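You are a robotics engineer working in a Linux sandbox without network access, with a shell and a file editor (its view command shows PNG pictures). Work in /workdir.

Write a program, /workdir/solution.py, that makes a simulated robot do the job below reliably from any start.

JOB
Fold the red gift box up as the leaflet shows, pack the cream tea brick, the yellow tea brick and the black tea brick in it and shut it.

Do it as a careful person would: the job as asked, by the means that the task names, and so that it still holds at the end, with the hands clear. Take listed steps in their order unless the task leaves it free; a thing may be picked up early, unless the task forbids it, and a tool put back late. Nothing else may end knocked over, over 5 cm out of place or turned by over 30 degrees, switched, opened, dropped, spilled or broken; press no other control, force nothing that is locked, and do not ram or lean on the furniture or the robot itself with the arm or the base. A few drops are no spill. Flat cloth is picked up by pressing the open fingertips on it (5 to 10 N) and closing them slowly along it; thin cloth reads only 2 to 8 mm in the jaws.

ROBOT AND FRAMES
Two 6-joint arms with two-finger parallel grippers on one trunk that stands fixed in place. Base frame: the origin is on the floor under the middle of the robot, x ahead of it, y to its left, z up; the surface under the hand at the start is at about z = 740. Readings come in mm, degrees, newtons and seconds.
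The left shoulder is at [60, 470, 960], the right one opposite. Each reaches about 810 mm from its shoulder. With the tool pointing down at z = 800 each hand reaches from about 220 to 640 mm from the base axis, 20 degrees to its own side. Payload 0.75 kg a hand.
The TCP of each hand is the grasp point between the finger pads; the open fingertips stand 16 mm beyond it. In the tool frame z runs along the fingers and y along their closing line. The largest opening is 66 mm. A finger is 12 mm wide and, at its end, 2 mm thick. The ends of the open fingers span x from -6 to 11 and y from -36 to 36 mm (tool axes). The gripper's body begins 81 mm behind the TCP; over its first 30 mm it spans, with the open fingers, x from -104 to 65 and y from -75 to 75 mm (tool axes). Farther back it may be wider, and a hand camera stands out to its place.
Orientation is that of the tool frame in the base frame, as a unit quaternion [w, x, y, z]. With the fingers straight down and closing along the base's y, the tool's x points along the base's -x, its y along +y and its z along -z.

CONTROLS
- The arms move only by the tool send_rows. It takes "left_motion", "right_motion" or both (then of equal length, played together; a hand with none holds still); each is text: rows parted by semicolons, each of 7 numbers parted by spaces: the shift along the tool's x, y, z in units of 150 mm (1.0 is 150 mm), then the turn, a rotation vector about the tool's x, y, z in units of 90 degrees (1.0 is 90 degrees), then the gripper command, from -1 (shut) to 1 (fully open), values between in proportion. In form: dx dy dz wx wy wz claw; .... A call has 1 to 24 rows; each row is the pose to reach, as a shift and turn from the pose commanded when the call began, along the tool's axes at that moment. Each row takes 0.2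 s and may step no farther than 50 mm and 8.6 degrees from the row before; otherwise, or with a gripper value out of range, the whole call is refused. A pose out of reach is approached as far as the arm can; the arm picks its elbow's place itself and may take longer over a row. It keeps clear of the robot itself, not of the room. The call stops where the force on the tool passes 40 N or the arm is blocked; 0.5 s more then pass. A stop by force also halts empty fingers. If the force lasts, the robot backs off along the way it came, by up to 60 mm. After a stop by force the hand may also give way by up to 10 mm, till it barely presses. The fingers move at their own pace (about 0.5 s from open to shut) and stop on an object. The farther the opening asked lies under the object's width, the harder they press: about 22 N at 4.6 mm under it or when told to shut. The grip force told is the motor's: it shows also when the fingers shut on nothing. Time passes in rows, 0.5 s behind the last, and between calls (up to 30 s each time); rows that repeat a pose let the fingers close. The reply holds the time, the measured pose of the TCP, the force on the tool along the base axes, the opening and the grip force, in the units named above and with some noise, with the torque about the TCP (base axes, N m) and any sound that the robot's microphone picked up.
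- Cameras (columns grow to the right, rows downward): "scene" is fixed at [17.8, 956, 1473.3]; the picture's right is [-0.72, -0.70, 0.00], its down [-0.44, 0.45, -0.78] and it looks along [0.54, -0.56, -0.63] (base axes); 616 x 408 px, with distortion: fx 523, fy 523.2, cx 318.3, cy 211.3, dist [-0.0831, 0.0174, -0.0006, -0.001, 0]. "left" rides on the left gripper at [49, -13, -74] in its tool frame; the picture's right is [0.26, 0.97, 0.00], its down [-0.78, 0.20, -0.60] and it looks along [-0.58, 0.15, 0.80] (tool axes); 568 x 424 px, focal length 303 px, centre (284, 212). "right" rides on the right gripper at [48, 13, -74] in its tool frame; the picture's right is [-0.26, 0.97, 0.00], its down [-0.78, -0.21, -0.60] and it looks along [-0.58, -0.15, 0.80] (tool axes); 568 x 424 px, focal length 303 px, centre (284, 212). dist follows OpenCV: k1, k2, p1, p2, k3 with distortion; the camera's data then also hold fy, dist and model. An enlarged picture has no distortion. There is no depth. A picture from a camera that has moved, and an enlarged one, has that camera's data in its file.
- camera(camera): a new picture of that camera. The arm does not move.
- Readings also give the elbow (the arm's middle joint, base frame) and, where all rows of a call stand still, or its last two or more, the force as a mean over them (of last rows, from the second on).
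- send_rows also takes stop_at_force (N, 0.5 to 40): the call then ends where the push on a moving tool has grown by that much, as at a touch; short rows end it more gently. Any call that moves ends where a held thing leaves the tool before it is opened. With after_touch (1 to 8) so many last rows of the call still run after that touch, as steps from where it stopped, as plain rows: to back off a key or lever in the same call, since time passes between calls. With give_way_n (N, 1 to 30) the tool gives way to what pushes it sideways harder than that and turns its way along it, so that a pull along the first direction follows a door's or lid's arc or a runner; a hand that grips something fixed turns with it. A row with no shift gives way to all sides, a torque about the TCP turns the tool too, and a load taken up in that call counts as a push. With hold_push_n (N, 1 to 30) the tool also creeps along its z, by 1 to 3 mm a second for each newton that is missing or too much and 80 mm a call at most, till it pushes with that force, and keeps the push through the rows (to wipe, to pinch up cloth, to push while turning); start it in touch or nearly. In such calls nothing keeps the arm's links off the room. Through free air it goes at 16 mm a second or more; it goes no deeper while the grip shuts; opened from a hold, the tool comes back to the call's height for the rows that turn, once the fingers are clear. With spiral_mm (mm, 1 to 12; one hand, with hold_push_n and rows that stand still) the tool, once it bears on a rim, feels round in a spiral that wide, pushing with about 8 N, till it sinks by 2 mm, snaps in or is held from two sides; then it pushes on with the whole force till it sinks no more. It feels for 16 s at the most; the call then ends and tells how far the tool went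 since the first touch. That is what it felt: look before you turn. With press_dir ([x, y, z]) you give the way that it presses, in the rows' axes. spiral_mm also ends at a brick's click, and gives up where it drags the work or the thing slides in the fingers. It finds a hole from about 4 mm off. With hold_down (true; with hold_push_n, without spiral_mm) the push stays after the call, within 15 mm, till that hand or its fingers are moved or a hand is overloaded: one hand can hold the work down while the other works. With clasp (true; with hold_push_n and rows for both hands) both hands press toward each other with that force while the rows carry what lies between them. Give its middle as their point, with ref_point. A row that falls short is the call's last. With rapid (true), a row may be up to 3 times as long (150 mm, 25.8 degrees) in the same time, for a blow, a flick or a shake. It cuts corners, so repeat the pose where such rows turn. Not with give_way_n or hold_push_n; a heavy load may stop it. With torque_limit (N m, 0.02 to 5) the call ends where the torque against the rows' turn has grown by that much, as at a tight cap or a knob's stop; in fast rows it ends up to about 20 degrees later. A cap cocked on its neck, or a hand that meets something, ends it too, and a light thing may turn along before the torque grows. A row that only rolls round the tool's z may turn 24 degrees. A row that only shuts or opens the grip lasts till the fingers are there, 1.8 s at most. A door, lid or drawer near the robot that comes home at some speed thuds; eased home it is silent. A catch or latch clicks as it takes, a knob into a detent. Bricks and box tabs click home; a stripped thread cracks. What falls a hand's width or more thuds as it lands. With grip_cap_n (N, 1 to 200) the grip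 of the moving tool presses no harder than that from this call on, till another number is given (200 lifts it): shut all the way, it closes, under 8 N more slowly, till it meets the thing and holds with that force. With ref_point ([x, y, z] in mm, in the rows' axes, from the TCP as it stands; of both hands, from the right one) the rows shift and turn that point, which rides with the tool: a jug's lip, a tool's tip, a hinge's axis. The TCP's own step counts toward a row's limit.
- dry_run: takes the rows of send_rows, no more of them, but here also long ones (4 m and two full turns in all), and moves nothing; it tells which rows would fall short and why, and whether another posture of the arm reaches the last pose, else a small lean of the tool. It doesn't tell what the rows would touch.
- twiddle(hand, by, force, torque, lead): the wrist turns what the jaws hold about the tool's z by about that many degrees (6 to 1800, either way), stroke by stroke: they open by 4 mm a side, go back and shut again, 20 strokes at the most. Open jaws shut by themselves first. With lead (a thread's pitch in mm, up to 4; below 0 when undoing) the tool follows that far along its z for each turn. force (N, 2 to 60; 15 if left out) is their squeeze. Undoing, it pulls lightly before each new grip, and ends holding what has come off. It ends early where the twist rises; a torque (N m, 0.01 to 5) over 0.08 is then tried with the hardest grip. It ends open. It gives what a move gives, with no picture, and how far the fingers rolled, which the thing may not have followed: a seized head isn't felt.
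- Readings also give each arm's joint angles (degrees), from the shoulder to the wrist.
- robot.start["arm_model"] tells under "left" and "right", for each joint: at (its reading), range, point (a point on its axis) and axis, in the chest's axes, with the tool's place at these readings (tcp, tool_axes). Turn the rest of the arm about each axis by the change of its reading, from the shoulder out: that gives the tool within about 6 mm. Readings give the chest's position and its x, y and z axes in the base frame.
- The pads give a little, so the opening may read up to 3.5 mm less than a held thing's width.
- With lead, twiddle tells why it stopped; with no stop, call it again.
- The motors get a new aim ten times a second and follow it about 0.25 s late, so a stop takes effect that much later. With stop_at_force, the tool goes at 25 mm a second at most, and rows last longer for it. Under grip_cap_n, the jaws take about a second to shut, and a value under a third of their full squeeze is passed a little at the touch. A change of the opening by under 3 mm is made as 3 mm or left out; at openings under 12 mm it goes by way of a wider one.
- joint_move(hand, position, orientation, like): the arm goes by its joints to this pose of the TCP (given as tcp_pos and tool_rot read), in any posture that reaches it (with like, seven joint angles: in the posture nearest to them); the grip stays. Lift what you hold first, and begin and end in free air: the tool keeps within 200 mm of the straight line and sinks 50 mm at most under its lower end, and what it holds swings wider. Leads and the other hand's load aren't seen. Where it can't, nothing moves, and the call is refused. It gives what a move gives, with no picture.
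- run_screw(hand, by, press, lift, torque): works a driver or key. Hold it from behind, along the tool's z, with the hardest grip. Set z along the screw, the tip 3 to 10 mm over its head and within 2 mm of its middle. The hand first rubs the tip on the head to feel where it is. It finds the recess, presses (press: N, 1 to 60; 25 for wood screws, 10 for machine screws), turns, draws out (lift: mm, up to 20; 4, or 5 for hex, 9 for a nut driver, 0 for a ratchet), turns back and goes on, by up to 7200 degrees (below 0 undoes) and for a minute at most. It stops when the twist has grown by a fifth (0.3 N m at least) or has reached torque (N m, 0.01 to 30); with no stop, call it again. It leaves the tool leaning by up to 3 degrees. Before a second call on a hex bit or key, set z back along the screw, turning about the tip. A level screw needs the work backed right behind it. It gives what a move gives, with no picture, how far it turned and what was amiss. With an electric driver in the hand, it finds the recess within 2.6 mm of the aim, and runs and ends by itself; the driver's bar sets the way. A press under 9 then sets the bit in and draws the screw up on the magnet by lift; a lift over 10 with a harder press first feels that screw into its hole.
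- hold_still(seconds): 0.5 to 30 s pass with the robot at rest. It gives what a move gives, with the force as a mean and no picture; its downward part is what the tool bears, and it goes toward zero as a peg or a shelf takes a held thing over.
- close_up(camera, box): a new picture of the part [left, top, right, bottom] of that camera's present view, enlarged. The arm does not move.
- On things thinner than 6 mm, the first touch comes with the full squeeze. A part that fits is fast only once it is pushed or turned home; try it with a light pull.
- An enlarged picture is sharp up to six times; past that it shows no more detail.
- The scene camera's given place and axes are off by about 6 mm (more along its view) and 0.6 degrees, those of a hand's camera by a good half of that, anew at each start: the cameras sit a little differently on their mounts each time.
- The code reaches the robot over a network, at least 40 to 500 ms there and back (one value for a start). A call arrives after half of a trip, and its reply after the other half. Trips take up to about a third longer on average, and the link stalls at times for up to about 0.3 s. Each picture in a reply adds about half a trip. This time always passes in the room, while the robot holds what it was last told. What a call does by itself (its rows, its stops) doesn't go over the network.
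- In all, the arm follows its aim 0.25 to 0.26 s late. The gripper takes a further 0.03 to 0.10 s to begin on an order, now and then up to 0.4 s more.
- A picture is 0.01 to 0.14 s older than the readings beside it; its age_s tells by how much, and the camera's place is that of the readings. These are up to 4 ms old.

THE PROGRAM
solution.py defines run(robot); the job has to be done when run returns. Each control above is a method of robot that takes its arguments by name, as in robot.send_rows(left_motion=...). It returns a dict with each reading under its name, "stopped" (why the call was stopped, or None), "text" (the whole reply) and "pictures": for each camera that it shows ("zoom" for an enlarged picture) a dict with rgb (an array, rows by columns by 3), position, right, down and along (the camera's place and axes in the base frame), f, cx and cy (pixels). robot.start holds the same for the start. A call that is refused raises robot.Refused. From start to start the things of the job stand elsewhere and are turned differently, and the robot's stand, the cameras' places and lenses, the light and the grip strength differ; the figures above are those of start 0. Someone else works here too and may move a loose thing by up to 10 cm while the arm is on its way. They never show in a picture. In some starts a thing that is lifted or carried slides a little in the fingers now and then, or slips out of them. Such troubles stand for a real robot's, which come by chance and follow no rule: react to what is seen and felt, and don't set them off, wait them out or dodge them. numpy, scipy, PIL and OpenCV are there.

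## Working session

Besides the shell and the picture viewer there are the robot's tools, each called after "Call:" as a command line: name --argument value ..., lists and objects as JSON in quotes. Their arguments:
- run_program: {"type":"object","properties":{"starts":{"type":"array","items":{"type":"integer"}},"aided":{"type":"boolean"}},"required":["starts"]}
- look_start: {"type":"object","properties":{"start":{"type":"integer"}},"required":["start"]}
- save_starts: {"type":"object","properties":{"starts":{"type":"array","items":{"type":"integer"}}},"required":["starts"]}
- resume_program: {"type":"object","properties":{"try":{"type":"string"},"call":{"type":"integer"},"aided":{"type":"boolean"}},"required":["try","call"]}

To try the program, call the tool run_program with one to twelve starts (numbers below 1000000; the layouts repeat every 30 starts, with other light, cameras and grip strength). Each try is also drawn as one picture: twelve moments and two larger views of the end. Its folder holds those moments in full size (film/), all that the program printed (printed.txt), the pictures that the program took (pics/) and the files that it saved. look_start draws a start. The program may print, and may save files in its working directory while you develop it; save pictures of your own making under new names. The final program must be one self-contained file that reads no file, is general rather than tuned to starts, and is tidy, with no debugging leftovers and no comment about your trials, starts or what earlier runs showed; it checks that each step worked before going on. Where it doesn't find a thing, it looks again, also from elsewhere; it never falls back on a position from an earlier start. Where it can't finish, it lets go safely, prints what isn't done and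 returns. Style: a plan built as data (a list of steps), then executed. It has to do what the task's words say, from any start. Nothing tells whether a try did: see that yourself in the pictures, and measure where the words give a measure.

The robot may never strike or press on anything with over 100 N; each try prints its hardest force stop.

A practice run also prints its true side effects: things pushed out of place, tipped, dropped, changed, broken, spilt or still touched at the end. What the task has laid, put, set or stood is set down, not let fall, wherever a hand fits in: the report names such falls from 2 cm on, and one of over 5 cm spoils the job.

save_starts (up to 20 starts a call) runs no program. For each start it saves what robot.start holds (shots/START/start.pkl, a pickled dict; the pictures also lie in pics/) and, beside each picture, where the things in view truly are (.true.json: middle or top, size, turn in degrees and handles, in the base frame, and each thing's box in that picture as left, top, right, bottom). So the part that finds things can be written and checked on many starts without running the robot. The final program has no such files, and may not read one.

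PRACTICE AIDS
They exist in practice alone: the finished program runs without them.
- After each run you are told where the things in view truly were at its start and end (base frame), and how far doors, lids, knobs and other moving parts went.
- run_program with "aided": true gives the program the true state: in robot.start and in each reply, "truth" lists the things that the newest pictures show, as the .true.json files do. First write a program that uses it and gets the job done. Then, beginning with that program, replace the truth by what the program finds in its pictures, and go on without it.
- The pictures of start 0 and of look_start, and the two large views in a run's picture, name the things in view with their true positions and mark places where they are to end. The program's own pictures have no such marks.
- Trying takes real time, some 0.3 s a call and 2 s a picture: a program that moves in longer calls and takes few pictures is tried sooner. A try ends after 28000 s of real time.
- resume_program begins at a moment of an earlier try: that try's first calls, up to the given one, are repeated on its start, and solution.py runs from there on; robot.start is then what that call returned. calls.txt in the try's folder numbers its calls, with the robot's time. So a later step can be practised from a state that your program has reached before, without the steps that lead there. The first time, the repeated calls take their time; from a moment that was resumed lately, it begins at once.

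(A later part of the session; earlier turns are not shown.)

```bash
cd /workdir && cat src/f_belief.py src/g_rig.py src/n_dbg.py
```

```text
# ---------------------------------------------------------------- what is known

FOLDS = [name for name in PANELS if name != "floor"]


def carries(fold, name):
    return name is not None and (name == fold or carries(fold, PANELS[name].parent))


CARRIES = np.array([[carries(fold, name) for fold in FOLDS] for name in PANELS], float)


def turn_effect(point, axis):
    """What one degree about an axis does to all points, as a shift at the origin and a turn."""
    turn = np.radians(axis)
    return np.r_[np.cross(point, turn), turn]


def pose_effects(T):
    return np.column_stack([np.r_[a, 0, 0, 0] for a in T[:3, :3].T] + [turn_effect(T[:3, 3], a) for a in T[:3, :3].T])


class Belief:
    """A Kalman filter over the errors of arms and cameras, the box's pose and its fold angles."""

    GIVING = [1, 2, 4]

    def __init__(self, chains, table):
        spreads = {"scene": [6, 6, 10, 0.6, 0.6, 0.6], "table": [3], "box": [0] * 6, "folds": [0] * len(FOLDS)}
        for hand in HANDS:
            spreads[hand + " joints"] = [2, 1, 1, 3, 3, 3]
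            spreads[hand + " give"] = [0.04, 0.06, 0.2]
            spreads[hand + " mount"] = [2.5, 2.5, 3.5, 0.35, 0.35, 0.35]
        ends = np.cumsum([len(s) for s in spreads.values()])
        self.at = {name: np.arange(end - len(s), end) for (name, s), end in zip(spreads.items(), ends)}
        self.P = np.diag(np.concatenate(list(spreads.values())) ** 2.0)
        self.x = np.zeros(len(self.P))
        self.x[self.at["table"]] = table
        self.chains = chains

    @property
    def table(self):
        return float(self.x[self.at["table"]][0])

    @property
    def box(self):
        x, y, yaw, lift, roll, pitch = self.x[self.at["box"]]
        return flat(x, y, yaw, self.table + lift) @ pose(spin(0, roll) @ spin(1, pitch))

    @property
    def angles(self):
        return dict(zip(FOLDS, self.x[self.at["folds"]]))

    def spread(self, fold):
        k = self.at["folds"][FOLDS.index(fold)]
        return float(np.sqrt(self.P[k, k]))

    def reset(self, index, value, spread):
        self.x[index] = value
        self.P[index, :] = self.P[:, index] = 0
        self.P[index, index] = np.square(spread)

    def set_box(self, T, shift, turn):
        self.reset(self.at["box"], [T[0, 3], T[1, 3], yaw_of(T), 0, 0, 0], [shift, shift, turn, 0.05, 0.02, 0.02])

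    def set_fold(self, fold, angle, spread):
        self.reset(self.at["folds"][FOLDS.index(fold)], angle, spread)

    def joint_error(self, hand, q):
        error = self.x[self.at[hand + " joints"]].copy()
        error[self.GIVING] += self.x[self.at[hand + " give"]] * self.extra_load(hand, q)
        return error

    def extra_load(self, hand, q):
        return self.chains[hand].load(q)[self.GIVING] - [9, 4, 0]

    def tool(self, hand, q):
        """Where the tool truly is when its joints read q."""
        return self.chains[hand].forward(q + self.joint_error(hand, q))[0]

    def camera(self, view):
        """The true pose of a picture's camera, and how each unknown moves it."""
        effects = np.zeros((6, len(self.x)))
        if view.name == "scene":
            T = view.read @ twist(self.x[self.at["scene"]])
            effects[:, self.at["scene"]] = pose_effects(T)
            return T, effects
        hand, chain = view.name, self.chains[view.name]
        q = chain.inverse(view.read @ inv(camera_mount(hand)))[0]
        tool, points, directions = chain.forward(q + self.joint_error(hand, q))
        T = tool @ camera_mount(hand) @ twist(self.x[self.at[hand + " mount"]])
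        joints = np.column_stack([turn_effect(p, d) for p, d in zip(points, directions)])
        effects[:, self.at[hand + " joints"]] = joints
        effects[:, self.at[hand + " give"]] = joints[:, self.GIVING] * self.extra_load(hand, q)
        effects[:, self.at[hand + " mount"]] = pose_effects(T)
        return T, effects

    @staticmethod
    def levers(view, camera, points, normal):
        """Pixels of points, and how far a shift and a turn of them moves each along its normal in the picture."""
        seen = apply(inv(camera), points)
        pull = normal * view.f / seen[:, 2:]
        pull = np.c_[pull, -np.sum(pull * seen[:, :2], 1) / seen[:, 2]] @ camera[:3, :3].T
        return view.project(seen), np.c_[pull, np.cross(points, pull)]

    def rim_misses(self, view, wobble, match):
        """How far (pixels) matched rim points lie off their targets, and the slopes of that."""
        points, owners, normal, target = match
        camera, effects = self.camera(view)
        camera, box, poses = camera @ twist(wobble), self.box, panel_poses(self.angles)
        pixels, levers = self.levers(view, camera, apply(box, place_points(poses, points, owners)), normal)
        effects = -effects
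        effects[2, self.at["table"]] = 1
        effects[:, self.at["box"]] = pose_effects(flat(*box[:2, 3], 0, box[2, 3]))[:, [0, 1, 5, 2, 3, 4]]
        effects[:, self.at["box"][4:]] = pose_effects(box)[:, 3:5]
        creases = [(box @ poses[fold], PANELS[fold]) for fold in FOLDS]
        effects[:, self.at["folds"]] = np.column_stack([turn_effect(apply(T, p.pivot), T[:3, :3] @ p.axis) for T, p in creases])
        slopes = levers @ effects
        slopes[:, self.at["folds"]] *= CARRIES[owners]
        return np.sum((pixels - target) * normal, 1), slopes, -levers @ pose_effects(camera)

    def see_box(self, views, reaches=(28, 28, 20, 14, 9, 6, 4, 3)):
        """Takes in pictures of the box; returns the share of the rim in sight that is where the model puts it."""
        n, mean = len(self.x), self.x.copy()
        wobble = np.tile([0.4, 0.4, 0.4, 0.08, 0.08, 0.08], len(views))
        prior = linalg.block_diag(self.P, np.diag(wobble ** 2))
        values, vectors = np.linalg.eigh(prior)
        root = vectors * np.sqrt(np.maximum(values, 0))
        z, matches = np.zeros(len(prior)), []
        for reach in reaches:
            for turn in range(3):
                shift = root @ z
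                self.x = mean + shift[:n]
                wobbles = shift[n:].reshape(-1, 6)
                if turn == 0:
                    matches = [match_rim(view, inv(self.box) @ self.camera(view)[0] @ twist(w), self.angles, reach)
                               for view, w in zip(views, wobbles)]
                H, g, misses = np.eye(len(z)), z.copy(), []
                for k, view in enumerate(views):
                    miss, slopes, own = self.rim_misses(view, wobbles[k], matches[k][0])
                    J = slopes @ root[:n] + own @ root[n + 6 * k:n + 6 * k + 6]
                    width = np.clip(np.linalg.norm(J, axis=1), 0.8, max(reach / 4, 0.8))
                    weight = 1 / (1 + (miss / width) ** 2) ** 2 / (1.5 * width) ** 2
                    H += J.T @ (weight[:, None] * J)
                    g += J.T @ (weight * miss)
                    misses.append(miss)
                z = z - np.linalg.solve(H, g)
        self.x = mean + (root @ z)[:n]
        self.P = root[:n] @ np.linalg.solve(H, root[:n].T)
        tried, met = np.zeros(len(PANELS)), np.zeros(len(PANELS))
        for (match, sought), miss in zip(matches, misses):
            tried += np.bincount(sought, minlength=len(PANELS))
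            met += np.bincount(match[1][np.abs(miss) < 1.5], minlength=len(PANELS))
        return met, tried

    def update(self, miss, slopes, noise):
        gain = np.linalg.solve(slopes @ self.P @ slopes.T + np.diag(np.square(noise)), slopes @ self.P).T
        self.x = self.x - gain @ miss
        self.P = self.P - gain @ slopes @ self.P

    def see_fingers(self, view):
        """Finds how the camera sits on its mount from the outline of the open fingers."""
        index = self.at[view.name + " mount"]
        edges = [((-1.68, 33, 15.9), (-0.349, 0.094, -1), np.arange(3, 45, 2.0)), ((-1.68, 33, 15.9), (1, 0, 0), np.arange(2, 9.0)),
                 ((8.14, 35, 15.9), (0.206, 0.419, -1), np.arange(3, 36, 1.5))]
        rows = np.array([np.array([np.add(a, np.multiply(s, d)), d, (2, 42, -5)]) * [1, side, 1]
                         for side in (1, -1) for a, d, steps in edges for s in steps])
        points, along, core = rows[:, 0], rows[:, 1], rows[:, 2]
        mean, P, brightness = self.x.copy(), self.P.copy(), view.smooth.max(2)
        for reach in (22, 22, 12, 6, 3, 3):
            camera = camera_mount(view.name) @ twist(self.x[index])
            pixels, ahead, middle = (view.project(apply(inv(camera), p)) for p in (points, points + along, core))
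            normal = (ahead - pixels)[:, ::-1] * [1, -1]
            normal *= np.sign(np.sum((pixels - middle) * normal, 1, keepdims=True)) / np.linalg.norm(normal, axis=1, keepdims=True)
            steps = np.arange(-reach - 0.5, reach + 0.51, 0.25)
            profile = view.sample(brightness, pixels[:, None] + steps[:, None] * normal[:, None])
            rise = profile[:, 4:] - profile[:, :-4]
            miss = -steps[2:-2][np.argmax(rise / (profile[:, :-4] + 30) ** 0.3, 1)]
            slopes = np.zeros((len(miss), len(mean)))
            slopes[:, index] = -self.levers(view, camera, points, normal)[1] @ pose_effects(camera)
            noise = np.maximum(reach / 3, 1.5) * (1 + (4 * miss / reach) ** 2) + 100 * (rise.max(1) < 4)
            before = miss + slopes @ (mean - self.x)
            self.x, self.P = mean.copy(), P.copy()
            self.update(before, slopes, noise)
        return float(np.mean(np.abs(miss) < 1))


# ---------------------------------------------------------------- moving

class Trouble(Exception):
    """A step that cannot be done."""


SAG = np.array([0, 0.16, 0.06, 0.6, 0.1, 2.0])              # degrees for each N m of the arm's weight
SOFTNESS = np.array([0.15, 0.2, 0.14, 0.5, 0.2, 2.0])       # degrees for each N m from outside
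STICTION = np.array([0.14, 0.45, 0.14, 0.14, 0.22, 0.16])   # degrees by which a joint trails without load
STICTION_LOAD = np.array([0, 0.075, 0.06, 0, 0, 0])


class Arm:
    """Turns wanted true poses into aims that allow for the arm's errors, sag and friction."""

    def __init__(self, hand, chain, belief, start):
        self.hand, self.chain, self.belief = hand, chain, belief
        self.opening = FULL_OPENING
        self.bias = np.zeros(6)
        self.note(start)
        self.rest()

    def rest(self):
        """After a stop the robot's aim is the pose that it reads."""
        self.aim, self.sent, self.way = self.chain.forward(self.q)[0], self.q.copy(), np.zeros(6)

    def note(self, reply):
        hand = self.hand
        self.q = self.chain.inverse(from_reading(reply[hand + "_tcp_pos"], reply[hand + "_tool_rot"]))[0]
        self.width = reply[hand + "_gripper_width"]
        self.force = np.array(reply[hand + "_wrist_force"])

    @property
    def tool(self):
        return self.belief.tool(self.hand, self.q)

    @property
    def tip(self):
        return apply(self.tool, TIP)

    def hulls(self):
        return self.chain.hulls(self.q + self.belief.joint_error(self.hand, self.q), self.width)

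    def reading_for(self, T):
        q, room = self.chain.inverse(T)
        if room < -4:
            raise Trouble(f"the {self.hand} hand does not reach {np.round(T[:3, 3])}")
        return q - self.belief.joint_error(self.hand, q)

    def aims(self, readings, pushes):
        """The poses to ask for so that the joints pass through these readings, pushing with these forces."""
        out, last = [], self.sent
        for q, push in zip(readings, pushes):
            load = self.chain.load(q)
            self.way = np.clip(self.way + (q - last) / 0.06, -1, 1)
            asked = q - SAG * load - self.bias + self.way * (STICTION + STICTION_LOAD * np.abs(load))
            if push is not None:
                T, points, directions = self.chain.forward(q)
                asked += SOFTNESS * (np.cross(directions, apply(T, TIP) - points) @ push) / 1000
            out.append(self.chain.forward(asked)[0])
            last = q
        self.sent = last
        return out


def spaced(start, poses, speed):
    """Poses from start through the given ones, at most `speed` mm (a degree counts as 4 mm) apart."""
    out = []
    for end in poses:
        step = untwist(inv(start) @ end)
        count = max(int(np.ceil(max(np.linalg.norm(step[:3]), 4 * np.linalg.norm(step[3:])) / speed)), 1)
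        out += [blend(start, end, (k + 1) / count) for k in range(count)]
        start = end
    return out


class Rig:
    """The robot: moves in true poses, and pictures that feed the belief."""

    def __init__(self, robot):
        self.robot = robot
        chains = {hand: Chain(hand, robot.start) for hand in HANDS}
        self.belief = Belief(chains, 740.0)
        self.arms = {hand: Arm(hand, chains[hand], self.belief, robot.start) for hand in HANDS}
        self.sounds = []

    def note(self, reply):
        for arm in self.arms.values():
            arm.note(reply)
        self.sounds += [line for line in reply["text"].splitlines() if "sound" in line or "heard" in line]

    def play(self, tracks, **options):
        """Sends, for each hand, rows of (aim, opening)."""
        count = max(len(track) for track in tracks.values())
        rows = {hand: [] for hand in tracks}
        last = {hand: self.arms[hand].aim for hand in tracks}
        for k in range(count):
            now = {hand: track[min(k, len(track) - 1)] for hand, track in tracks.items()}
            steps = np.array([untwist(inv(last[hand]) @ now[hand][0]) for hand in tracks])
            parts = int(max(np.linalg.norm(steps[:, :3], axis=1).max() / 48, np.linalg.norm(steps[:, 3:], axis=1).max() / 8)) + 1
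            for hand, (aim, opening) in now.items():
                rows[hand] += [(blend(last[hand], aim, (j + 1) / parts), opening) for j in range(parts)]
                last[hand] = aim
        for first in range(0, len(rows[hand]), 20):
            texts = {}
            for hand in tracks:
                arm, batch = self.arms[hand], rows[hand][first:first + 20]
                numbers = [np.r_[untwist(inv(arm.aim) @ aim) / ([150] * 3 + [90] * 3), 2 * opening / FULL_OPENING - 1]
                           for aim, opening in batch]
                texts[hand + "_motion"] = "; ".join(" ".join(f"{v:.6f}" for v in row) for row in numbers)
                arm.aim, arm.opening = batch[-1]
            reply = self.robot.send_rows(**texts, **options)
            self.note(reply)
            if reply["stopped"]:
                for hand in tracks:
                    self.arms[hand].rest()
                return reply["stopped"]
        return None

    def track(self, hand, poses, opening=None, push=None, speed=12.0):
        """Rows through these true poses; opening and push may be given for each pose."""
        arm, readings, openings, pushes = self.arms[hand], [], [], []
        start, was = self.belief.tool(hand, arm.sent), arm.opening
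        for k, end in enumerate(poses):
            wanted = was if opening is None else opening[k] if np.ndim(opening) else opening
            part = spaced(start, [end], speed)
            readings += [arm.reading_for(T) for T in part]
            openings += list(np.linspace(was, wanted, len(part) + 1)[1:])
            pushes += [push[k] if np.ndim(push) == 2 else push] * len(part)
            start, was = end, wanted
        return list(zip(arm.aims(readings, pushes), np.clip(openings, 0, FULL_OPENING)))

    def go(self, hand, *poses, cap=None, **how):
        return self.play({hand: self.track(hand, poses, **how)}, **({} if cap is None else {"grip_cap_n": cap}))

    def stiffness(self, hand):
        """The force (N) that each mm of lag of the fingertips stands for."""
        T, points, directions = self.arms[hand].chain.forward(self.arms[hand].q)
        J = np.cross(directions, apply(T, TIP) - points)
        return np.linalg.inv(J.T @ (np.radians(SOFTNESS)[:, None] * J) / 1000 + 0.1 * np.eye(3))

    def force_through(self, hand, poses, pushes, limit=24.0, every=4, within=1.5, **how):
        """Follows poses against a load: what the tips lag behind is added to the expected pushes."""
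        arm, extra = self.arms[hand], np.zeros(3)
        pushes = np.broadcast_to(pushes, (len(poses), 3))
        parts = [range(k, min(k + every, len(poses))) for k in range(0, len(poses), every)]
        for n, part in enumerate(parts + [[len(poses) - 1]] * 4):
            wanted = np.array([pushes[k] + extra for k in part])
            wanted *= np.minimum(1, limit / (np.linalg.norm(wanted, axis=1, keepdims=True) + 1e-9))
            if self.go(hand, *[poses[k] for k in part], push=wanted, **how):
                break
            lag = apply(poses[part[-1]], TIP) - arm.tip
            if n >= len(parts) - 1 and (np.linalg.norm(lag) < within or n >= len(parts) and np.linalg.norm(wanted[-1]) > limit - 0.1):
                break
            extra = wanted[-1] - pushes[part[-1]] + self.stiffness(hand) @ lag
        return wanted[-1]

    def settle(self, hand, within=1.0, tries=3):
        """In free air: trims the aim till the fingertips are where they were sent."""
        arm = self.arms[hand]
        for _ in range(tries):
            if np.linalg.norm(arm.tip - apply(self.belief.tool(hand, arm.sent), TIP)) < within:
                break
            error = arm.q - arm.sent
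            overshot = error * arm.way > 0
            arm.bias += np.clip(error, -0.5, 0.5) * (np.abs(error) > 0.06)
            arm.way = np.where(overshot & (np.abs(error) > 0.12), -np.sign(error), arm.way)
            self.play({hand: [(aim, arm.opening) for aim in arm.aims([arm.sent], [None])]})

    def swing(self, hand, goal, opening=None):
        """Goes by the joints from the present pose to another."""
        arm = self.arms[hand]
        start, end = arm.sent, arm.reading_for(goal)
        count = int(np.max(np.abs(end - start) / [4.5, 4.5, 4.5, 7, 7, 7.5])) + 2
        ease = (1 - np.cos(np.linspace(0, np.pi, count + 1)[1:])) / 4 + np.linspace(0, 0.5, count + 1)[1:]
        aims = arm.aims([start + s * (end - start) for s in ease], [None] * count)
        self.play({hand: [(aim, arm.opening if opening is None else opening) for aim in aims]})

    def view(self, name):
        view = View(name, self.robot.camera(camera=name)["pictures"][name])
        view.hide(self.belief.camera(view)[0], [part for hand, arm in self.arms.items()
                                                for part in arm.hulls()[:2 if hand == name else None]])
        return view
import pickle,os,sys
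from PIL import Image
np.set_printoptions(precision=1,suppress=True,linewidth=200)
TN={'front':'front wall','top':'wall top','inner':'inner wall','back':'back wall','flap':'lid flap','left wing':'left lid wing','right wing':'right lid wing'}
class Spy:
    """counts calls, remembers the truth"""
    def __init__(s,robot,n=0): s.r=robot; s.n=n; s.start=robot.start; s.Refused=robot.Refused; s.truth={}; s.keep(robot.start); s.log=[]
    def keep(s,r):
        s.fresh=set()
        for t in r.get('truth') or []:
            if t['name']!='tea brick': s.truth[t['name']]=t; s.fresh.add(t['name'])
        s.bricks=[t for t in r.get('truth') or [] if t['name']=='tea brick']
        if 'clock' in r: s.clock=r['clock']
    def __getattr__(s,name):
        def call(**k):
            s.n+=1
            r=getattr(s.r,name)(**k); s.keep(r); s.last=r
            extra=[l for l in r['text'].splitlines() if not l.startswith(('clock','left_','right_','chest','left joints','right joints')) and 'times; it' not in l and 'stops so far' not in l]
            if extra and name not in('camera','close_up'): print('   [%d]'%s.n,extra)
            return r
        return call
    def angles(s):
        return {f:s.truth['red gift box '+TN.get(f,f)]['now'] for f in FOLDS if 'red gift box '+TN.get(f,f) in s.fresh}
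    def show(s,tag=''):
        b=s.truth['red gift box']
        print('[%d %.0fs]'%(s.n,s.clock),tag,'box',[int(a) for a in b['centre']],int(b['yaw']),'tilt',b['tilt'],' '.join('%s=%d'%(''.join(w[0] for w in f.split()) if ' ' in f else f,a) for f,a in s.angles().items() if abs(a)>.5))
def save(rig,tag):
    r=rig.robot; rig.robot=None
    pickle.dump((r.n,rig),open(f'ck_{r.n}.pkl','wb')) if False else pickle.dump((r.n,{k:v for k,v in rig.__dict__.items() if k not in('belief','arms')},{k:v for k,v in rig.belief.__dict__.items() if k!='chains'},{h:{k:v for k,v in a.__dict__.items() if k not in('chain','belief')} for h,a in rig.arms.items()},{h:a.chain.__dict__ for h,a in rig.arms.items()}),open(f'ck_{r.n}.pkl','wb'))
    rig.robot=r; print('checkpoint',tag,'call',r.n)
def load(robot,path):
    n,rd,bd,ad,cd=pickle.load(open('/workdir/runs/'+path,'rb'))
    rig=Rig.__new__(Rig); rig.__dict__.update(rd); rig.robot=Spy(robot,n)
    ch={}
    for h in HANDS: ch[h]=Chain.__new__(Chain); ch[h].__dict__.update(cd[h])
    rig.belief=Belief.__new__(Belief); rig.belief.__dict__.update(bd); rig.belief.chains=ch; rig.arms={}
    for h in HANDS:
        a=Arm.__new__(Arm); a.__dict__.update(ad[h]); a.chain=ch[h]; a.belief=rig.belief; rig.arms[h]=a
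    return rig
def snap(rig,tag,at=(0,0,20),size=170):
    """scene close-up round a point of the box frame; prints the truth"""
    if not hasattr(rig,'scene'): return
    v=View('scene',rig.scene); P=apply(inv(v.read),apply(rig.belief.box,at)); u=v.project(P); w=size*v.f[0]/P[2]
    w=max(w,52); box=[int(max(u[0]-w,0)),int(max(u[1]-w*.66,0)),int(min(u[0]+w,v.width)),int(min(u[1]+w*.66,v.height))]
    im=np.ascontiguousarray(rig.robot.close_up(camera='scene',box=box)['pictures']['zoom']['rgb'])
    im=np.uint8(255*np.clip(im/np.percentile(im,99),0,1)**.7)
    cv2.putText(im,'%d %s'%(rig.robot.n,tag),(4,18),0,.6,(255,255,0),2); Image.fromarray(im).save('snap_%04d.jpg'%rig.robot.n)
    rig.robot.show(tag)
def overlay(rig,view,tag=''):
    be=rig.belief; C=inv(be.box)@be.camera(view)[0]; im=np.uint8(255*np.clip(view.rgb/np.percentile(view.rgb,99),0,1)**.7)
    (pts,own,nrm,tg),_=match_rim(view,C,be.angles,3); poses=panel_poses(be.angles)
    for n,P in PANELS.items():
        X=apply(inv(C)@poses[n],np.c_[P.outline,np.full(len(P.outline),MID)])
        if X[:,2].min()>10: cv2.polylines(im,[np.int32(view.project(X)*16)],True,(0,255,255),1,cv2.LINE_AA,4)
    for t in tg: im[int(np.clip(t[1]+.5,0,view.height-1)),int(np.clip(t[0]+.5,0,view.width-1))]=(255,255,0)
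    cv2.putText(im,'%d %s %s'%(rig.robot.n,view.name,tag),(4,18),0,.6,(255,255,0),2); Image.fromarray(im).save('snap_%04d%s.jpg'%(rig.robot.n,view.name[0]))
def hand_pose(tip,z,y):
    R=axes(z,y); return pose(R,np.asarray(tip)-R@TIP)
def best(rig,hand,T):
    F=T@about(TIP,UP,180)
    return max((T,F),key=lambda A:min(rig.arms[hand].chain.inverse(A)[1],20)-abs(rig.arms[hand].chain.inverse(A)[0][5])/20)
def look_pose(rig,hand,target,far,lean,roll):
    ch=rig.arms[hand].chain; out=unit(np.r_[(target-ch.shoulder)[:2],0]); side=np.cross(UP,out)
    R=rot(side,-lean[0])@rot(out,lean[1])@rot(UP,roll)@axes(-UP,side)
    sight=R@unit([-.4,0,.9])
    return pose(R,target-far*sight-R@camera_mount(hand)[:3,3])
def lift(T,z): return pose(None,z*UP)@T
def st(rig,h,tag=''):
    a=rig.arms[h]; B=inv(rig.belief.box); print(' ',tag,h[0],apply(B@a.tool,TIP+[0,a.width/2,0]),apply(B@a.tool,TIP-[0,a.width/2,0]),'w',a.width,'F',a.force.round(),'g',rig.robot.last.get(h+'_finger_force'),ang(rig))
def ang(rig):
    b=rig.robot.truth['red gift box']
    now=rig.robot.angles(); old=LASTANG.copy(); LASTANG.update({f:a for f,a in now.items() if abs(a-old.get(f,0))>.9})
    return '| %s t%s '%([int(c) for c in b['centre'][:2]],b['tilt'])+' '.join('%s=%.0f'%(''.join(w[0] for w in f.split()) if ' ' in f else f,a) for f,a in now.items() if abs(a-old.get(f,0))>.9)
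LASTANG={}
def true_box(rig):
    b=rig.robot.truth['red gift box']; rig.belief.set_box(flat(*b['centre'][:2],b['yaw']),1,1); B=rig.belief.box
    return B,B[:3,0],B[:3,1]
```

```bash
cd /workdir && sed -n 1,330p src/n_exp.py
```

```text
def sync(rig):
    """belief <- truth"""
    r=rig.robot; b=r.truth['red gift box']; be=rig.belief
    be.set_box(flat(*b['centre'][:2],b['yaw']),1,1)
    for f,a in r.angles().items(): be.set_fold(f,a,1)
    return be.box
def posture(B,toward,lean,closing):
    """toward, closing in box frame"""
    d=B[:3,:3]@unit(np.r_[toward,0][:3]); z=rot(np.cross(UP,d),lean)@-UP
    return axes(z,B[:3,:3]@np.r_[closing,0][:3])
def flipbest(rig,h,R,p):
    return best(rig,h,pose(R,p-R@TIP))[:3,:3]
def at(R,p,point=TIP): return pose(R,p-R@point)
def finger(R,d,w):
    """tool point: inner tip edge of the finger that lies toward d"""
    return TIP+[0,np.sign(R[:,1]@d)*w/2,0]
def travel(rig,h,T,opening=None,high=110):
    arm=rig.arms[h]; now=rig.belief.tool(h,arm.sent); z=rig.belief.table+high
    up=lambda A: lift(A,max(z-apply(A,TIP)[2],0))
    if apply(now,TIP)[2]<z-1: rig.go(h,up(now),speed=20)
    rig.swing(h,up(T),opening=opening); rig.go(h,T,speed=16)
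def park(rig,h,high=110):
    s=1 if h=='left' else -1
    travel(rig,h,at(axes(-UP,[0,1,0]),np.array([330,s*330,rig.belief.table+max(high,200)])),high=high)
def hold(rig,h,spot,toward,lean=25,f=18,high=110,closing=None):
    B=rig.belief.box; p=apply(B,spot); R=flipbest(rig,h,posture(B,toward,lean,toward if closing is None else closing),p); T=at(R,p)
    travel(rig,h,lift(T,8),opening=0,high=high); rig.go(h,T,T,push=[-f/2*UP,-f*UP])
def unhold(rig,h,up=70):
    T=rig.belief.tool(h,rig.arms[h].sent); rig.go(h,pose(None,-up*T[:3,2])@T)
def pinch_ear(rig,h,s):
    B=rig.belief.box; u,v=s*B[:3,0],B[:3,1]; arm=rig.arms[h]
    inner=apply(B,(s*97,76,.5)); w=52; ax=np.cross(UP,u)
    T0=best(rig,h,hand_pose(inner+u*w/2,-UP,u)); T=about(inner,ax,2.5)@T0
    travel(rig,h,lift(T,6),opening=w); rig.go(h,T,push=-4*UP)
    rig.go(h,T,T,T,T,T,T,opening=0,push=-4*UP,cap=10)
    T=lift(T0,-2.5); rig.go(h,T,push=-5*UP); st(rig,h,'pinched')
    return T
def rock_side(rig,h,s,T,a=45):
    B=rig.belief.box; ax=np.cross(UP,s*B[:3,0]); piv=apply(B,(s*101.5,80,-1))
    rig.go(h,*[about(piv,ax,-b)@T for b in np.arange(5,a+1,5)],push=-4*UP,cap=18,speed=10); st(rig,h,'rocked')
    P=about(piv,ax,-18)@T
    rig.go(h,*[about(piv,ax,-b)@T for b in np.arange(a,17,-5)],P,speed=14); rig.go(h,lift(P,2),lift(P,4),opening=46,cap=200); rig.go(h,pose(None,-40*P[:3,2])@P)
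def sweep(rig,h,name,along,top,r,lean=35,w=30,k=.22,start=None,back=True,side_lean=0):
    be=rig.belief; P=PANELS[name]; F=be.box@panel_poses(be.angles)[P.parent]; arm=rig.arms[h]
    out=be.box[:3,:3]@P.out; piv=apply(F,P.pivot+along*P.axis); ax=F[:3,:3]@P.axis
    R=flipbest(rig,h,posture(be.box,P.out,lean,P.out),piv+r*out); pt=finger(R,out,w)
    def arc(a):
        M=rot(ax,a); p=piv+M@(r*out-MID*UP); p[2]=max(p[2],be.table+1.5); return at(R,p,pt)
    a0=be.angles[name] if start is None else start
    T=arc(0); far=pose(None,(P.length-r+10)*out)@T
    travel(rig,h,far,opening=w); rig.go(h,T,speed=6)
    s=np.arange(5,top+.1,5.)
    f=rig.force_through(h,[arc(a) for a in s],[rot(ax,a)@UP*k*44.5/r*max(min(a-a0,13+.42*(a-13)),0) for a in s],every=6,speed=8); st(rig,h,'top %s'%f)
    if back:
        s=np.arange(top,.58*(top-13)-12,-10)
        rig.go(h,*[arc(a) for a in s],push=[f*max(1-3*j/len(s),0) for j in range(len(s))],speed=12); rig.go(h,pose(None,20*out+50*UP)@arc(s[-1]),speed=16); st(rig,h,'rest')
def start_lift(rig,h,edge,out,path,G,lean=7,closing_lean=0,ft=4,steps=1):
    """edge, out in box frame; path: list of (inward, up)"""
    be=rig.belief; B=be.box; arm=rig.arms[h]; o=B[:3,:3]@np.r_[out,0]; p=apply(B,(*edge,0))
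    R=flipbest(rig,h,posture(B,out,lean,out),p); pt=finger(R,o,66)
    T=at(R,p+4*o,pt); travel(rig,h,lift(T,7),opening=66); rig.go(h,T,T,push=[-4*UP,-9*UP])
    dz=(apply(arm.tool,pt)-p)[2]; T=lift(T,dz); st(rig,h,'down %.1f'%dz)
    rig.go(h,T,T,T,T,T,opening=0,push=-9*UP-G*.7*o,cap=G); st(rig,h,'closed')
    for part in np.array_split(np.array(path),steps):
        rig.go(h,*[pose(None,-a*o+b*UP)@T for a,b in part],push=[-G*o+UP*ft*min(b/15,1) for a,b in part],speed=6); st(rig,h,'lifted')
    P=be.tool(h,arm.sent); rig.go(h,pose(None,8*o)@P,pose(None,12*o+10*UP)@P,opening=[66,66],cap=200); st(rig,h,'released')
def side_path(top): return [(44.5*(1-np.cos(a)),44.5*np.sin(a)) for a in np.radians(np.arange(2.5,top+1,2.5))]
def duo(rig,h,poses,pushes,o=None,N=22,share=.6,opening=None,**opt):
    """one row per pose; holder o counters the horizontal push"""
    pushes=np.broadcast_to(pushes,(len(poses),3))
    tr={h:rig.track(h,poses,opening=opening,push=pushes,speed=999)}
    if o:
        H=rig.belief.tool(o,rig.arms[o].sent); c=-share*pushes*[1,1,0]
        c*=np.minimum(1,.35*N/(np.linalg.norm(c,axis=1,keepdims=True)+1e-9))
        tr[o]=rig.track(o,[H]*len(poses),push=c-N*UP,speed=999)
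    return rig.play(tr,**opt)
def pry(rig,h,o,edge,out,path,F=14,lean=20,steps=1,N=22,w=66,closing=None):
    """edge, out in box frame; path: list of (inward, up, direction of push in deg below horizontal, f across)"""
    be=rig.belief; arm=rig.arms[h]
    T=hover(rig,h,bpose(rig,h,out,lean,out,np.r_[edge,0]+3*np.r_[out,0],w,out),w); B=be.box; d=B[:3,:3]@np.r_[out,0]; p=apply(B,(*edge,0))
    R=T[:3,:3]; pt=finger(R,d,w); rig.go(h,lift(T,6)); duo(rig,h,[T,T],[-4*UP,-9*UP],o,N)
    dz=(apply(arm.tool,pt)-p)[2]; T=at(R,p+dz*UP,pt); st(rig,h,'down %.1f'%dz)
    duo(rig,h,[T]*4,[-9*UP-F*s*d for s in(.3,.6,1,1.2)],o,N); st(rig,h,'pushed')
    for part in np.array_split(np.array(path),steps):
        duo(rig,h,[pose(None,-a*d+b*UP)@T for a,b,_,_ in part],[rot(np.cross(d,UP),t)@(-F*d+f*UP) for _,_,t,f in part],o,N); st(rig,h,'lifted')
    P=be.tool(h,arm.sent); duo(rig,h,[pose(None,s*d)@P for s in (4,10,18)],np.zeros(3),o,N); st(rig,h,'released')
def arc_path(L,top,k=.22,step=4): return [(L*(1-np.cos(np.radians(a))),L*np.sin(np.radians(a)),a,k*min(a,13+.42*(a-13))) for a in np.arange(0,top+1,step)]
def look(rig,h,show=False):
    be=rig.belief; v=rig.view(h); before=apply(inv(be.box),rig.arms[h].tip)
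    for k in be.at[h+' joints']: be.P[k,k]+=.1**2
    met,tried=be.see_box([v],(20,14,9,6,4,3))
    if show: overlay(rig,v)
    print('   look',h,int(met.sum()),int(tried.sum()),'shift',apply(inv(be.box),rig.arms[h].tip)-before)
def hover(rig,h,Tb,opening,up=18,high=110,show=False,back=(0,0,0)):
    """Tb in the box frame; returns the world pose after a look"""
    be=rig.belief; T=be.box@pose(None,up*UP+back)@Tb
    travel(rig,h,T,opening=opening,high=high); look(rig,h,show)
    return be.box@Tb
def bpose(rig,h,toward,lean,closing,p,w=0,fing=None):
    B=rig.belief.box; R=flipbest(rig,h,posture(B,toward,lean,closing),apply(B,p)); R=B[:3,:3].T@R
    return at(R,np.array(p,float),TIP if fing is None else finger(R,np.r_[fing,0][:3],w))
def crack(rig,h,s,f=20,cap=9,a=17):
    be=rig.belief; w=64
    Tb=about((s*87,0,3),(0,s,0),2.7)@bpose(rig,h,(s,0),0,(s,0),(s*87,0,2),w,(-s,0))
    T=hover(rig,h,Tb,w); B=be.box; inner=apply(B,(s*87,0,3)); u=s*B[:3,0]
    rig.go(h,lift(T,5)); rig.go(h,T,T,push=[-f/2*UP,-f*.8*UP]); rig.go(h,T,T,T,T,T,opening=0,push=-f*.8*UP,cap=cap); st(rig,h,'closed')
    P=about(inner,np.cross(UP,u),-a)@T
    rig.go(h,P,push=-f*UP-4*u,speed=10); st(rig,h,'rocked')
    P=lift(P,3); rig.go(h,P,P,P,opening=66,cap=200); rig.go(h,pose(None,-20*P[:3,2]+30*UP)@P); st(rig,h,'rest')
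def ear_pose(be,name,a,r=27,depth=17,side=None):
    P=PANELS[name]; up=PANELS[P.parent].out; z=-up; x=P.out*EARFLIP[0]
    R=np.column_stack([x,np.cross(z,x),z]); p=P.pivot+r*P.out+(19.8-depth)*up
    an=dict(be.angles); an[name]=a
    if side is not None: an[P.parent]=side
    return panel_poses(an)[name]@at(R,p)
def turn_ear(rig,h,name,top,k=3.3):
    be=rig.belief; a0=be.angles[name]; P=PANELS[name]
    o=rig.arms[other(h)]
    def score(f):
        EARFLIP[0]=f; Ts=[be.box@ear_pose(be,name,a) for a in (0,30,60,90,120,150)]; q=[rig.arms[h].chain.inverse(T) for T in Ts]
        room=min(r for _,r in q)-100*(abs(q[0][0][5]-q[-1][0][5])>180); gap=min(hand_gap(T,10,o.tool,0) for T in Ts); print(f,room,gap); return min(room*4,gap)
    EARFLIP[0]=max((1,-1),key=score)
    print(name,'room',[round(rig.arms[h].chain.inverse(be.box@ear_pose(be,name,a))[1]) for a in (0,50,100,150)],[round(rig.arms[h].chain.inverse(be.box@ear_pose(be,name,a))[0][5]) for a in (0,50,100,150)])
    hover(rig,h,ear_pose(be,name,a0),26,up=32,show=True)
    B=be.box; T=B@ear_pose(be,name,a0); rig.go(h,T); rig.go(h,T,T,opening=0,cap=200); st(rig,h,'pinched')
    rig.go(h,*[B@ear_pose(be,name,a) for a in np.arange(a0,top,7)],B@ear_pose(be,name,top),speed=30); st(rig,h,'top')
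    rig.go(h,*[B@ear_pose(be,name,a) for a in np.linspace(top,top-62,9)],speed=30); st(rig,h,'back')
    T=B@ear_pose(be,name,top-62); rig.go(h,T,T,opening=22); rig.go(h,pose(None,-40*T[:3,2])@T); st(rig,h,'rest')
from scipy.spatial import ConvexHull
def planes_of(h): return np.unique(ConvexHull(h).equations.round(4),axis=0)
def cloud_of(h,step=18):
    H=ConvexHull(h); E={tuple(sorted((a,b))) for s in H.simplices for a in s for b in s if a!=b}
    return np.vstack([np.linspace(h[a],h[b],int(np.linalg.norm(h[a]-h[b])/step)+2) for a,b in E])
_hc={}
def hand_model(w):
    w=round(w)
    if w not in _hc:
        hs=[finger_hull(1,w),finger_hull(-1,w)]+HAND_BLOCKS
        _hc[w]=([planes_of(h) for h in hs],np.unique(np.vstack([cloud_of(h) for h in hs]).round(0),axis=0))
    return _hc[w]
def dist_pts(T,w,pts,parts=slice(None)):
    q=apply(inv(T),pts); return min((q@P[:,:3].T+P[:,3]).max(1).min() for P in hand_model(w)[0][parts])
def hand_gap(A,wa,B,wb): return min(dist_pts(A,wa,apply(B,hand_model(wb)[1])),dist_pts(B,wb,apply(A,hand_model(wa)[1])))
def panel_cloud(P,step=6):
    o=P.outline; e=np.vstack([np.linspace(o[k],o[(k+1)%len(o)],int(np.linalg.norm(o[k]-o[(k+1)%len(o)])/3)+2) for k in range(len(o))])
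    g=np.stack(np.meshgrid(np.arange(o[:,0].min(),o[:,0].max(),step),np.arange(o[:,1].min(),o[:,1].max(),step)),-1).reshape(-1,2)
    g=np.vstack([e,g[inside_outline(o,g)]]); return np.c_[g,np.full(len(g),MID)]
CLOUD={n:panel_cloud(P) for n,P in PANELS.items()}
def box_gaps(Tb,w,angles,below=12):
    ps=panel_poses(angles); g={n:dist_pts(Tb,w,apply(ps[n],c))-MID for n,c in CLOUD.items()}
    g['table']=apply(Tb,np.vstack(HAND_BLOCKS))[:,2].min()
    return {n:round(v) for n,v in g.items() if v<below}
def other(h): return 'left' if h=='right' else 'right'
EARFLIP=[1]
def wall_pose(be,name,along=0,depth=20,a=None,flip=1):
    P=PANELS[name]; z=-P.out; x=P.axis*flip; R=np.column_stack([x,np.cross(z,x),z]); p=P.pivot+along*P.axis+(P.length-depth)*P.out
    an=dict(be.angles)
    if a is not None: an[name]=a
    return panel_poses(an)[name]@at(R,p)
def carry_box(rig,h,name,G,along=0):
    be=rig.belief; ch=rig.arms[h].chain
    def score(f):
        q=[ch.inverse(blend(be.box,G,s)@wall_pose(be,name,along,flip=f)) for s in np.linspace(0,1,6)]
        return min(r for _,r in q)-100*(abs(q[0][0][5]-q[-1][0][5])>180)
    f=max((1,-1),key=score); Tb=wall_pose(be,name,along,flip=f); print('carry',score(f))
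    T=hover(rig,h,Tb,26,up=32); rig.go(h,T); rig.go(h,T,T,opening=0,cap=200); B=be.box
    rig.go(h,*[lift(blend(B,G,s)@Tb,2) for s in np.linspace(0,1,12)],speed=16); T=G@Tb; rig.go(h,T,push=-2*UP)
    be.set_box(G,2,2); rig.go(h,T,T,opening=22); rig.go(h,pose(None,-40*T[:3,2])@T)
def chain_path(top,step=.35):
    out=[]
    for f in np.arange(0,top,step):
        an={'front':5.6*f,'top':2.9*f,'inner':2.5*f}; p=apply(panel_poses(an)['inner'],(0,-156.8,0))
        out.append((p[1]+156.8,p[2],8*f,min(f,3)))
    return out
def tip_box(rig,h,name,along,crease,a=28,pre=12):
    be=rig.belief; ch=rig.arms[h].chain; C=PANELS[crease]
    def T0(f):
        T=wall_pose(be,name,along,flip=f,depth=18); return about(apply(T,TIP),C.axis,pre)@T
    def score(f):
        q=[ch.inverse(be.box@about(C.pivot,C.axis,-s)@T0(f)) for s in (0,a)]
        o=rig.arms[other(h)]
        return min(min(r for _,r in q)*4,min(hand_gap(be.box@about(C.pivot,C.axis,-s)@T0(f),5,o.tool,0) for s in (0,a)))
    f=max((1,-1),key=score); Tb=T0(f); print('tip',score(f))
    T=hover(rig,h,Tb,26,up=32); rig.go(h,T); rig.go(h,T,T,opening=0,cap=200); B=be.box
    rig.go(h,B@about(C.pivot,C.axis,-a/2)@Tb,B@about(C.pivot,C.axis,-a)@Tb,push=[2*UP,4*UP]); st(rig,h,'tipped'); snap(rig,'tipped',(0,-40,20),200)
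    rig.go(h,B@about(C.pivot,C.axis,-a/2)@Tb,T); rig.go(h,T,T,opening=22); rig.go(h,pose(None,-40*T[:3,2])@T); st(rig,h,'rest')
BOXES=np.array([[(b.min(0)+b.max(0))/2,(b.max(0)-b.min(0))/2] for b in HAND_BLOCKS])
def sdf_hand(q,w):
    """q (...,3) in the tool frame"""
    d=np.abs(q[...,None,:]-BOXES[:,0])-BOXES[:,1]; body=(np.linalg.norm(np.maximum(d,0),axis=-1)+np.minimum(d.max(-1),0)).min(-1)
    up=np.clip(16-q[...,2],0,97); y=np.abs(q[...,1])-w/2
    f=np.stack([np.maximum(-1.7-np.minimum(.35*up,26)-q[...,0],q[...,0]-8.1-np.minimum(.21*up,19))*.95,np.maximum(.09*up-y,(y-2-np.minimum(.43*up,26))*.92),np.maximum(q[...,2]-16,-81-q[...,2])],-1)
    return np.minimum(body,np.linalg.norm(np.maximum(f,0),axis=-1)+np.minimum(f.max(-1),0))
_cc={}
def coarse(w):
    w=round(w/4)*4
    if w not in _cc: _cc[w]=np.unique((np.vstack([cloud_of(h,30) for h in [finger_hull(1,w),finger_hull(-1,w)]+HAND_BLOCKS])/6).round(0),axis=0)*6
    return _cc[w]
def box_cloud(angles,skip=(),step=3):
    ps=panel_poses(angles); return np.vstack([apply(ps[n],c[::step]) for n,c in CLOUD.items() if n not in skip])
def hold_pose(spot,az,lean,roll):
    """box frame; the hand leans toward azimuth az; roll 0: it closes along the lean"""
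    d=np.array([np.cos(np.radians(az)),np.sin(np.radians(az)),0]); R=rot(np.cross(UP,d),lean)@axes(-UP,rot(UP,roll)@d)
    return at(R,np.array(spot,float))
def find_hold(ch,B,spots,work,clouds,azs=range(0,360,20),leans=(15,25,35,42),verbose=True):
    """work: [(box-frame pose, opening)] of the other hand; clouds: box points to keep clear of"""
    W=np.vstack([apply(T,coarse(w)) for T,w in work]); W=np.unique((W/8).round(),axis=0)*8; out=[]; hard=np.vstack(HAND_BLOCKS)
    for spot in spots:
        for az in azs:
            for lean in leans:
                for roll in range(0,360,45):
                    T=hold_pose(spot,az,lean,roll); room=ch.inverse(B@T)[1]
                    if room<6: continue
                    low=apply(T,hard)[:,2].min()
                    if low<18: continue
                    Ti=inv(T); g=sdf_hand(apply(Ti,W),0).min(); b=sdf_hand(apply(Ti,clouds),0).min() if g>0 else 0
                    out.append((min(g,45)+min(b,14)*2.5+min(room,20)*.7-lean*.25+min(low,35)*.3,spot,az,lean,roll,round(g),round(b),round(room),round(low)))
    out.sort(key=lambda x:-x[0])
    if verbose: print('hold',out[0][1:])
    return out
def hold2(rig,h,spot,az,lean,roll,f=22,high=110):
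    T=rig.belief.box@hold_pose(spot,az,lean,roll); travel(rig,h,lift(T,8),opening=0,high=high); rig.go(h,T,T,push=[-f/2*UP,-f*UP])
def two_tips(u,o,i,flip):
    """box-frame pose and opening with the outer fingertip at (v,z)=o and the inner one at i"""
    d=np.r_[0,np.subtract(i,o)]; y=unit(d); z=np.cross([-1,0,0],y); R=axes(z,y*flip)
    return at(R,np.r_[u,np.add(o,i)/2]),np.linalg.norm(d)
def crimp_path(u,flip,r=27):
    lean=np.radians(40); wide=62*np.array([np.cos(lean),np.sin(lean)]); out=[]
    def outer(a,r): p=apply(panel_poses({'front':a})['front'],(0,-61.5-r,0)); return np.array([p[1],max(p[2],1.5)])
    raise_=[(outer(a,43),outer(a,43)+wide) for a in np.arange(0,90.1,6)]
    def inner(top,inn): return apply(panel_poses({'front':90,'top':top,'inner':inn})['inner'],(0,-113.3-r,0))[1:]
    crimp=[]
    for top,inn,zo in ((0,55,43),(0,70,43),(0,85,43),(0,100,41),(0,115,38),(0,130,34),(0,142,31),(10,142,28),(25,137,25),(45,127,23),(62,118,23)):
        i=inner(top,inn); crimp.append((np.array([-63,min(zo,i[1])]),i))
    return [two_tips(u,o,i,flip) for o,i in raise_],[two_tips(u,o,i,flip) for o,i in crimp]
def sweep_poses(angles,name,along,r,lean,w,flip,turn=0):
    P=PANELS[name]; F=panel_poses(angles)[P.parent]; piv=apply(F,P.pivot+along*P.axis); ax=F[:3,:3]@P.axis; out=F[:3,:3]@P.out; n=F[:3,2]
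    R=posture(np.eye(4),rot(UP,turn)@P.out,lean,P.out*flip); pt=finger(R,P.out,w)
    def arc(a,dr=0):
        p=piv+rot(ax,a)@((r+dr)*out-MID*n); p[2]=max(p[2],1.5); return at(R,p,pt)
    return arc,(lambda a: rot(ax,a)@n)
def pick_flip(rig,h,f):
    """f(flip) -> box-frame poses"""
    B=rig.belief.box; ch=rig.arms[h].chain
    return max((1,-1),key=lambda s: min(min(ch.inverse(B@T)[1] for T in f(s)),20)-abs(ch.inverse(B@f(s)[0])[0][5])/20)
def sweep2(rig,h,name,top,r,along=0,lean=35,w=20,M=250,holder=None,back=True,begin=0):
    be=rig.belief; P=PANELS[name]; a0=be.angles[name]; an=dict(be.angles)
    flip=pick_flip(rig,h,lambda s:[sweep_poses(an,name,along,r,lean,w,s)[0](a) for a in (0,top)])
    arc,nrm=sweep_poses(an,name,along,r,lean,w,flip)
    if holder:
        o=other(h); spots,f=holder
        c=find_hold(rig.arms[o].chain,be.box,spots,[(arc(a),w) for a in np.linspace(begin,top,6)],box_cloud(an,('floor','front','back','lid')))[0]
        hold2(rig,o,*c[1:5],f=f)
    T=hover(rig,h,arc(begin,P.length-r+9),w); B=be.box; rig.go(h,T); rig.go(h,B@arc(begin),speed=6); st(rig,h,'under')
    s=np.r_[np.arange(begin+5,top,5.),top]
    f=rig.force_through(h,[B@arc(a) for a in s],[B[:3,:3]@nrm(a)*M/r*np.clip((a-a0)/(13+.7*a0),0,1) for a in s],every=6,speed=8); st(rig,h,'top %s'%f)
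    if back:
        s=np.arange(top,.58*(top-13)-12,-10)
        rig.go(h,*[B@arc(a) for a in s],push=[f*max(1-2*j/len(s),0) for j in range(len(s))],speed=12); rig.go(h,B@pose(None,20*P.out+40*UP)@arc(s[-1]),speed=16); st(rig,h,'rest')
def tip2(rig,h,name,along,presses,pre=12):
    be=rig.belief; ch=rig.arms[h].chain; o=other(h); first=True
    C=PANELS[presses[0][0]]
    def T0(f):
        T=wall_pose(be,name,along,flip=f,depth=18); return about(apply(T,TIP),C.axis,pre)@T
    f=pick_flip(rig,h,lambda f:[T0(f),about(C.pivot,C.axis,-30)@T0(f)]); Tb=T0(f)
    T=hover(rig,h,Tb,26,up=32); rig.go(h,T); rig.go(h,T,T,opening=0,cap=200); B=be.box
    for crease,a,spot,az in presses:
        C=PANELS[crease]; M=lambda s: about(C.pivot,C.axis,-a*s)
        c=find_hold(rig.arms[o].chain,B,[spot],[(M(s)@Tb,4) for s in (0,.5,1)],np.vstack([apply(M(s),box_cloud(be.angles,('front','top','inner') if az<0 else ('back','lid','flap'))) for s in (0,1)]),azs=[az-30,az,az+30])[0]
        hold2(rig,o,*c[1:5],f=18,high=110 if first else 12); first=False
        rig.go(h,B@M(.5)@Tb,B@M(1)@Tb,push=[2*UP,3*UP]); st(rig,h,'tipped')
        rig.go(h,B@M(.5)@Tb,T); unhold(rig,o,14)
    unhold(rig,o,50); rig.go(h,T,T,opening=22); rig.go(h,pose(None,-40*T[:3,2])@T); st(rig,h,'rest')
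def kw(a): return float(np.interp(a,[30,80],[40,16]))
def kink_poses(along,flip,r=34,lean=38):
    R=posture(np.eye(4),(0,-1),lean,(0,flip))
    def arc(a,dr=0):
        pt=finger(R,np.array([0,-1.,0]),kw(a))
        top=a/2 if a<26 else min(a-13,47) if a<60 else 47+(a-60)*.42
        M=panel_poses({'top':top,'inner':a-top})['inner']; p=apply(M,(along,-113.3-r-dr,0)); p[2]=max(p[2],1.5); return at(R,p,pt),M[:3,2]
    return arc
def kink(rig,h,top=128,along=22,at_v=-89):
    be=rig.belief; o=other(h); w=40; an=dict(be.angles)
    flip=pick_flip(rig,h,lambda s:[kink_poses(along,s)(a)[0] for a in (0,top)]); arc=kink_poses(along,flip)
    T=hover(rig,h,arc(0,22)[0],w); B=be.box; rig.go(h,T); rig.go(h,B@arc(0,1)[0],speed=6); st(rig,h,'under')
    c=find_hold(rig.arms[o].chain,B,[(u,at_v,1) for u in (-25,-10)],[(arc(a)[0],kw(a)) for a in np.linspace(0,top,6)],box_cloud(dict(an,front=0,top=.58*top,inner=.42*top),('floor','front','top','back','lid')),azs=range(60,150,15),leans=(35,42,48))[0]
    hold2(rig,o,*c[1:5],f=23); st(rig,h,'held')
    s=np.r_[np.arange(5,top,5.),top]
    for part in np.array_split(s,4):
        duo(rig,h,[B@arc(a)[0] for a in part],[B[:3,:3]@arc(a)[1]*(6+a/25) for a in part],o,25,opening=[kw(a) for a in part]); st(rig,h,part[-1]); st(rig,o)
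    snap(rig,'kinked',(0,-90,20),110)
    s=np.arange(top,45,-10); duo(rig,h,[B@arc(a)[0] for a in s],np.zeros(3),o,20,opening=[kw(a) for a in s]); rig.go(h,B@pose(None,(0,-25,20))@arc(s[-1])[0]); unhold(rig,o,30); st(rig,h,'rest')
def crimp_path(u,flip,top0,inn0,r=27):
    lean=np.radians(40); wide=62*np.array([np.cos(lean),np.sin(lean)])
    def outer(a,r): p=apply(panel_poses({'front':a})['front'],(0,-61.5-r,0)); return np.array([p[1],max(p[2],1.5)])
    raise_=[(outer(a,42),outer(a,42)+wide) for a in np.arange(0,90.1,6)]
    crimp=[]
    for total in np.r_[np.arange(top0+inn0-6,175,9),180]:
        s=(total-top0-inn0)/(180-top0-inn0); top=top0+(72-top0)*s
        i=apply(panel_poses({'front':90,'top':top,'inner':total-top})['inner'],(0,-113.3-r,0))[1:]
        crimp.append((np.array([-63,np.interp(total,[100,150,180],[43,31,i[1]])]),i))
    return [two_tips(u,o,i,flip) for o,i in raise_],[two_tips(u,o,i,flip) for o,i in crimp]
def crimp(rig,h):
    be=rig.belief; o=other(h); an=dict(be.angles); t0,i0=an['top'],an['inner']
    flip=pick_flip(rig,h,lambda s:[T for p in crimp_path(0,s,t0,i0) for T,w in p[::3]]); a,c=crimp_path(0,flip,t0,i0)
    print([(round(np.degrees(np.arccos(-T[2,2]))),round(w),round(rig.arms[h].chain.inverse(be.box@T)[1])) for T,w in c])
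    k=find_hold(rig.arms[o].chain,be.box,[(uu,v,1) for uu in (-40,0,40) for v in (15,30)],(a+c)[::2],box_cloud(an,('floor',)),azs=range(60,181,20))[0]
    hold2(rig,o,*k[1:5],f=24)
    T=hover(rig,h,pose(None,(0,-28,0))@a[0][0],62); B=be.box; v=B[:3,1]; rig.go(h,T); rig.go(h,B@a[0][0],speed=6); st(rig,h,'under')
    duo(rig,h,[B@T for T,w in a[1:]],[rot(B[:3,0],-6*j)@UP*(4+j*.25) for j in range(1,len(a))],o,24); st(rig,h,'raised'); snap(rig,'raised',(0,-60,20),110)
    rig.go(h,B@c[0][0],opening=c[0][1],push=7*v); st(rig,h,'over'); save(rig,'over')
    for part in np.array_split(np.arange(1,len(c)),4):
        duo(rig,h,[B@c[j][0] for j in part],[7*v-6*UP for j in part],o,24,opening=[c[j][1] for j in part]); st(rig,h,'crimp')
    T=B@c[-1][0]; rig.go(h,T,T,opening=0,push=3*v); st(rig,h,'shut'); snap(rig,'shut',(0,-60,20),110); save(rig,'shut')
def crimp_poses(flip,u=0,side=20):
    """(pose, opening) lists for raising the wall and for pressing the inner wall down"""
    def P(o,lean,w):
        R=rot((0,1,0),-side)@rot((1,0,0),lean)@axes(-UP,(0,flip,0))
        return at(R,np.r_[u,o],finger(R,np.array([0,-1.,0]),w)),w
    def outer(a,r): p=apply(panel_poses({'front':a})['front'],(0,-61.5-r,0)); return np.array([p[1],max(p[2],1.5)])
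    up=[P(outer(a,40),40,64) for a in np.arange(0,90.1,6)]
    down=[P((-63,z),l,w) for z,l,w in ((39,36,52),(38,30,44),(38,24,40),(37,18,38),(35,12,37),(32,7,36),(28,4,35),(24,2,34),(20,1,32),(17,0,28),(15,0,22),(15,0,16))]
    return up,down
def crimp2(rig,h,F=12):
    be=rig.belief; o=other(h); an=dict(be.angles)
    flip=pick_flip(rig,h,lambda s:[T for p in crimp_poses(s,0,0) for T,w in p[::3]]); a,c=crimp_poses(flip,0,0)
    k=find_hold(rig.arms[o].chain,be.box,[(0,v,1) for v in (15,)],a[::3]+c[:6],box_cloud(an,('floor','back','lid')),azs=range(60,121,15),leans=(35,42))[0]
    hold2(rig,o,*k[1:5],f=24)
    T=hover(rig,h,pose(None,(0,-32,0))@a[0][0],64); B=be.box; v=B[:3,1]; rig.go(h,T); rig.go(h,B@a[0][0],speed=6); st(rig,h,'under')
    duo(rig,h,[B@T for T,w in a[1:]],[rot(B[:3,0],-6*j)@UP*(4+j*.15) for j in range(1,len(a))],o,24); st(rig,h,'raised'); snap(rig,'raised',(0,-60,20),110); save(rig,'raised')
```

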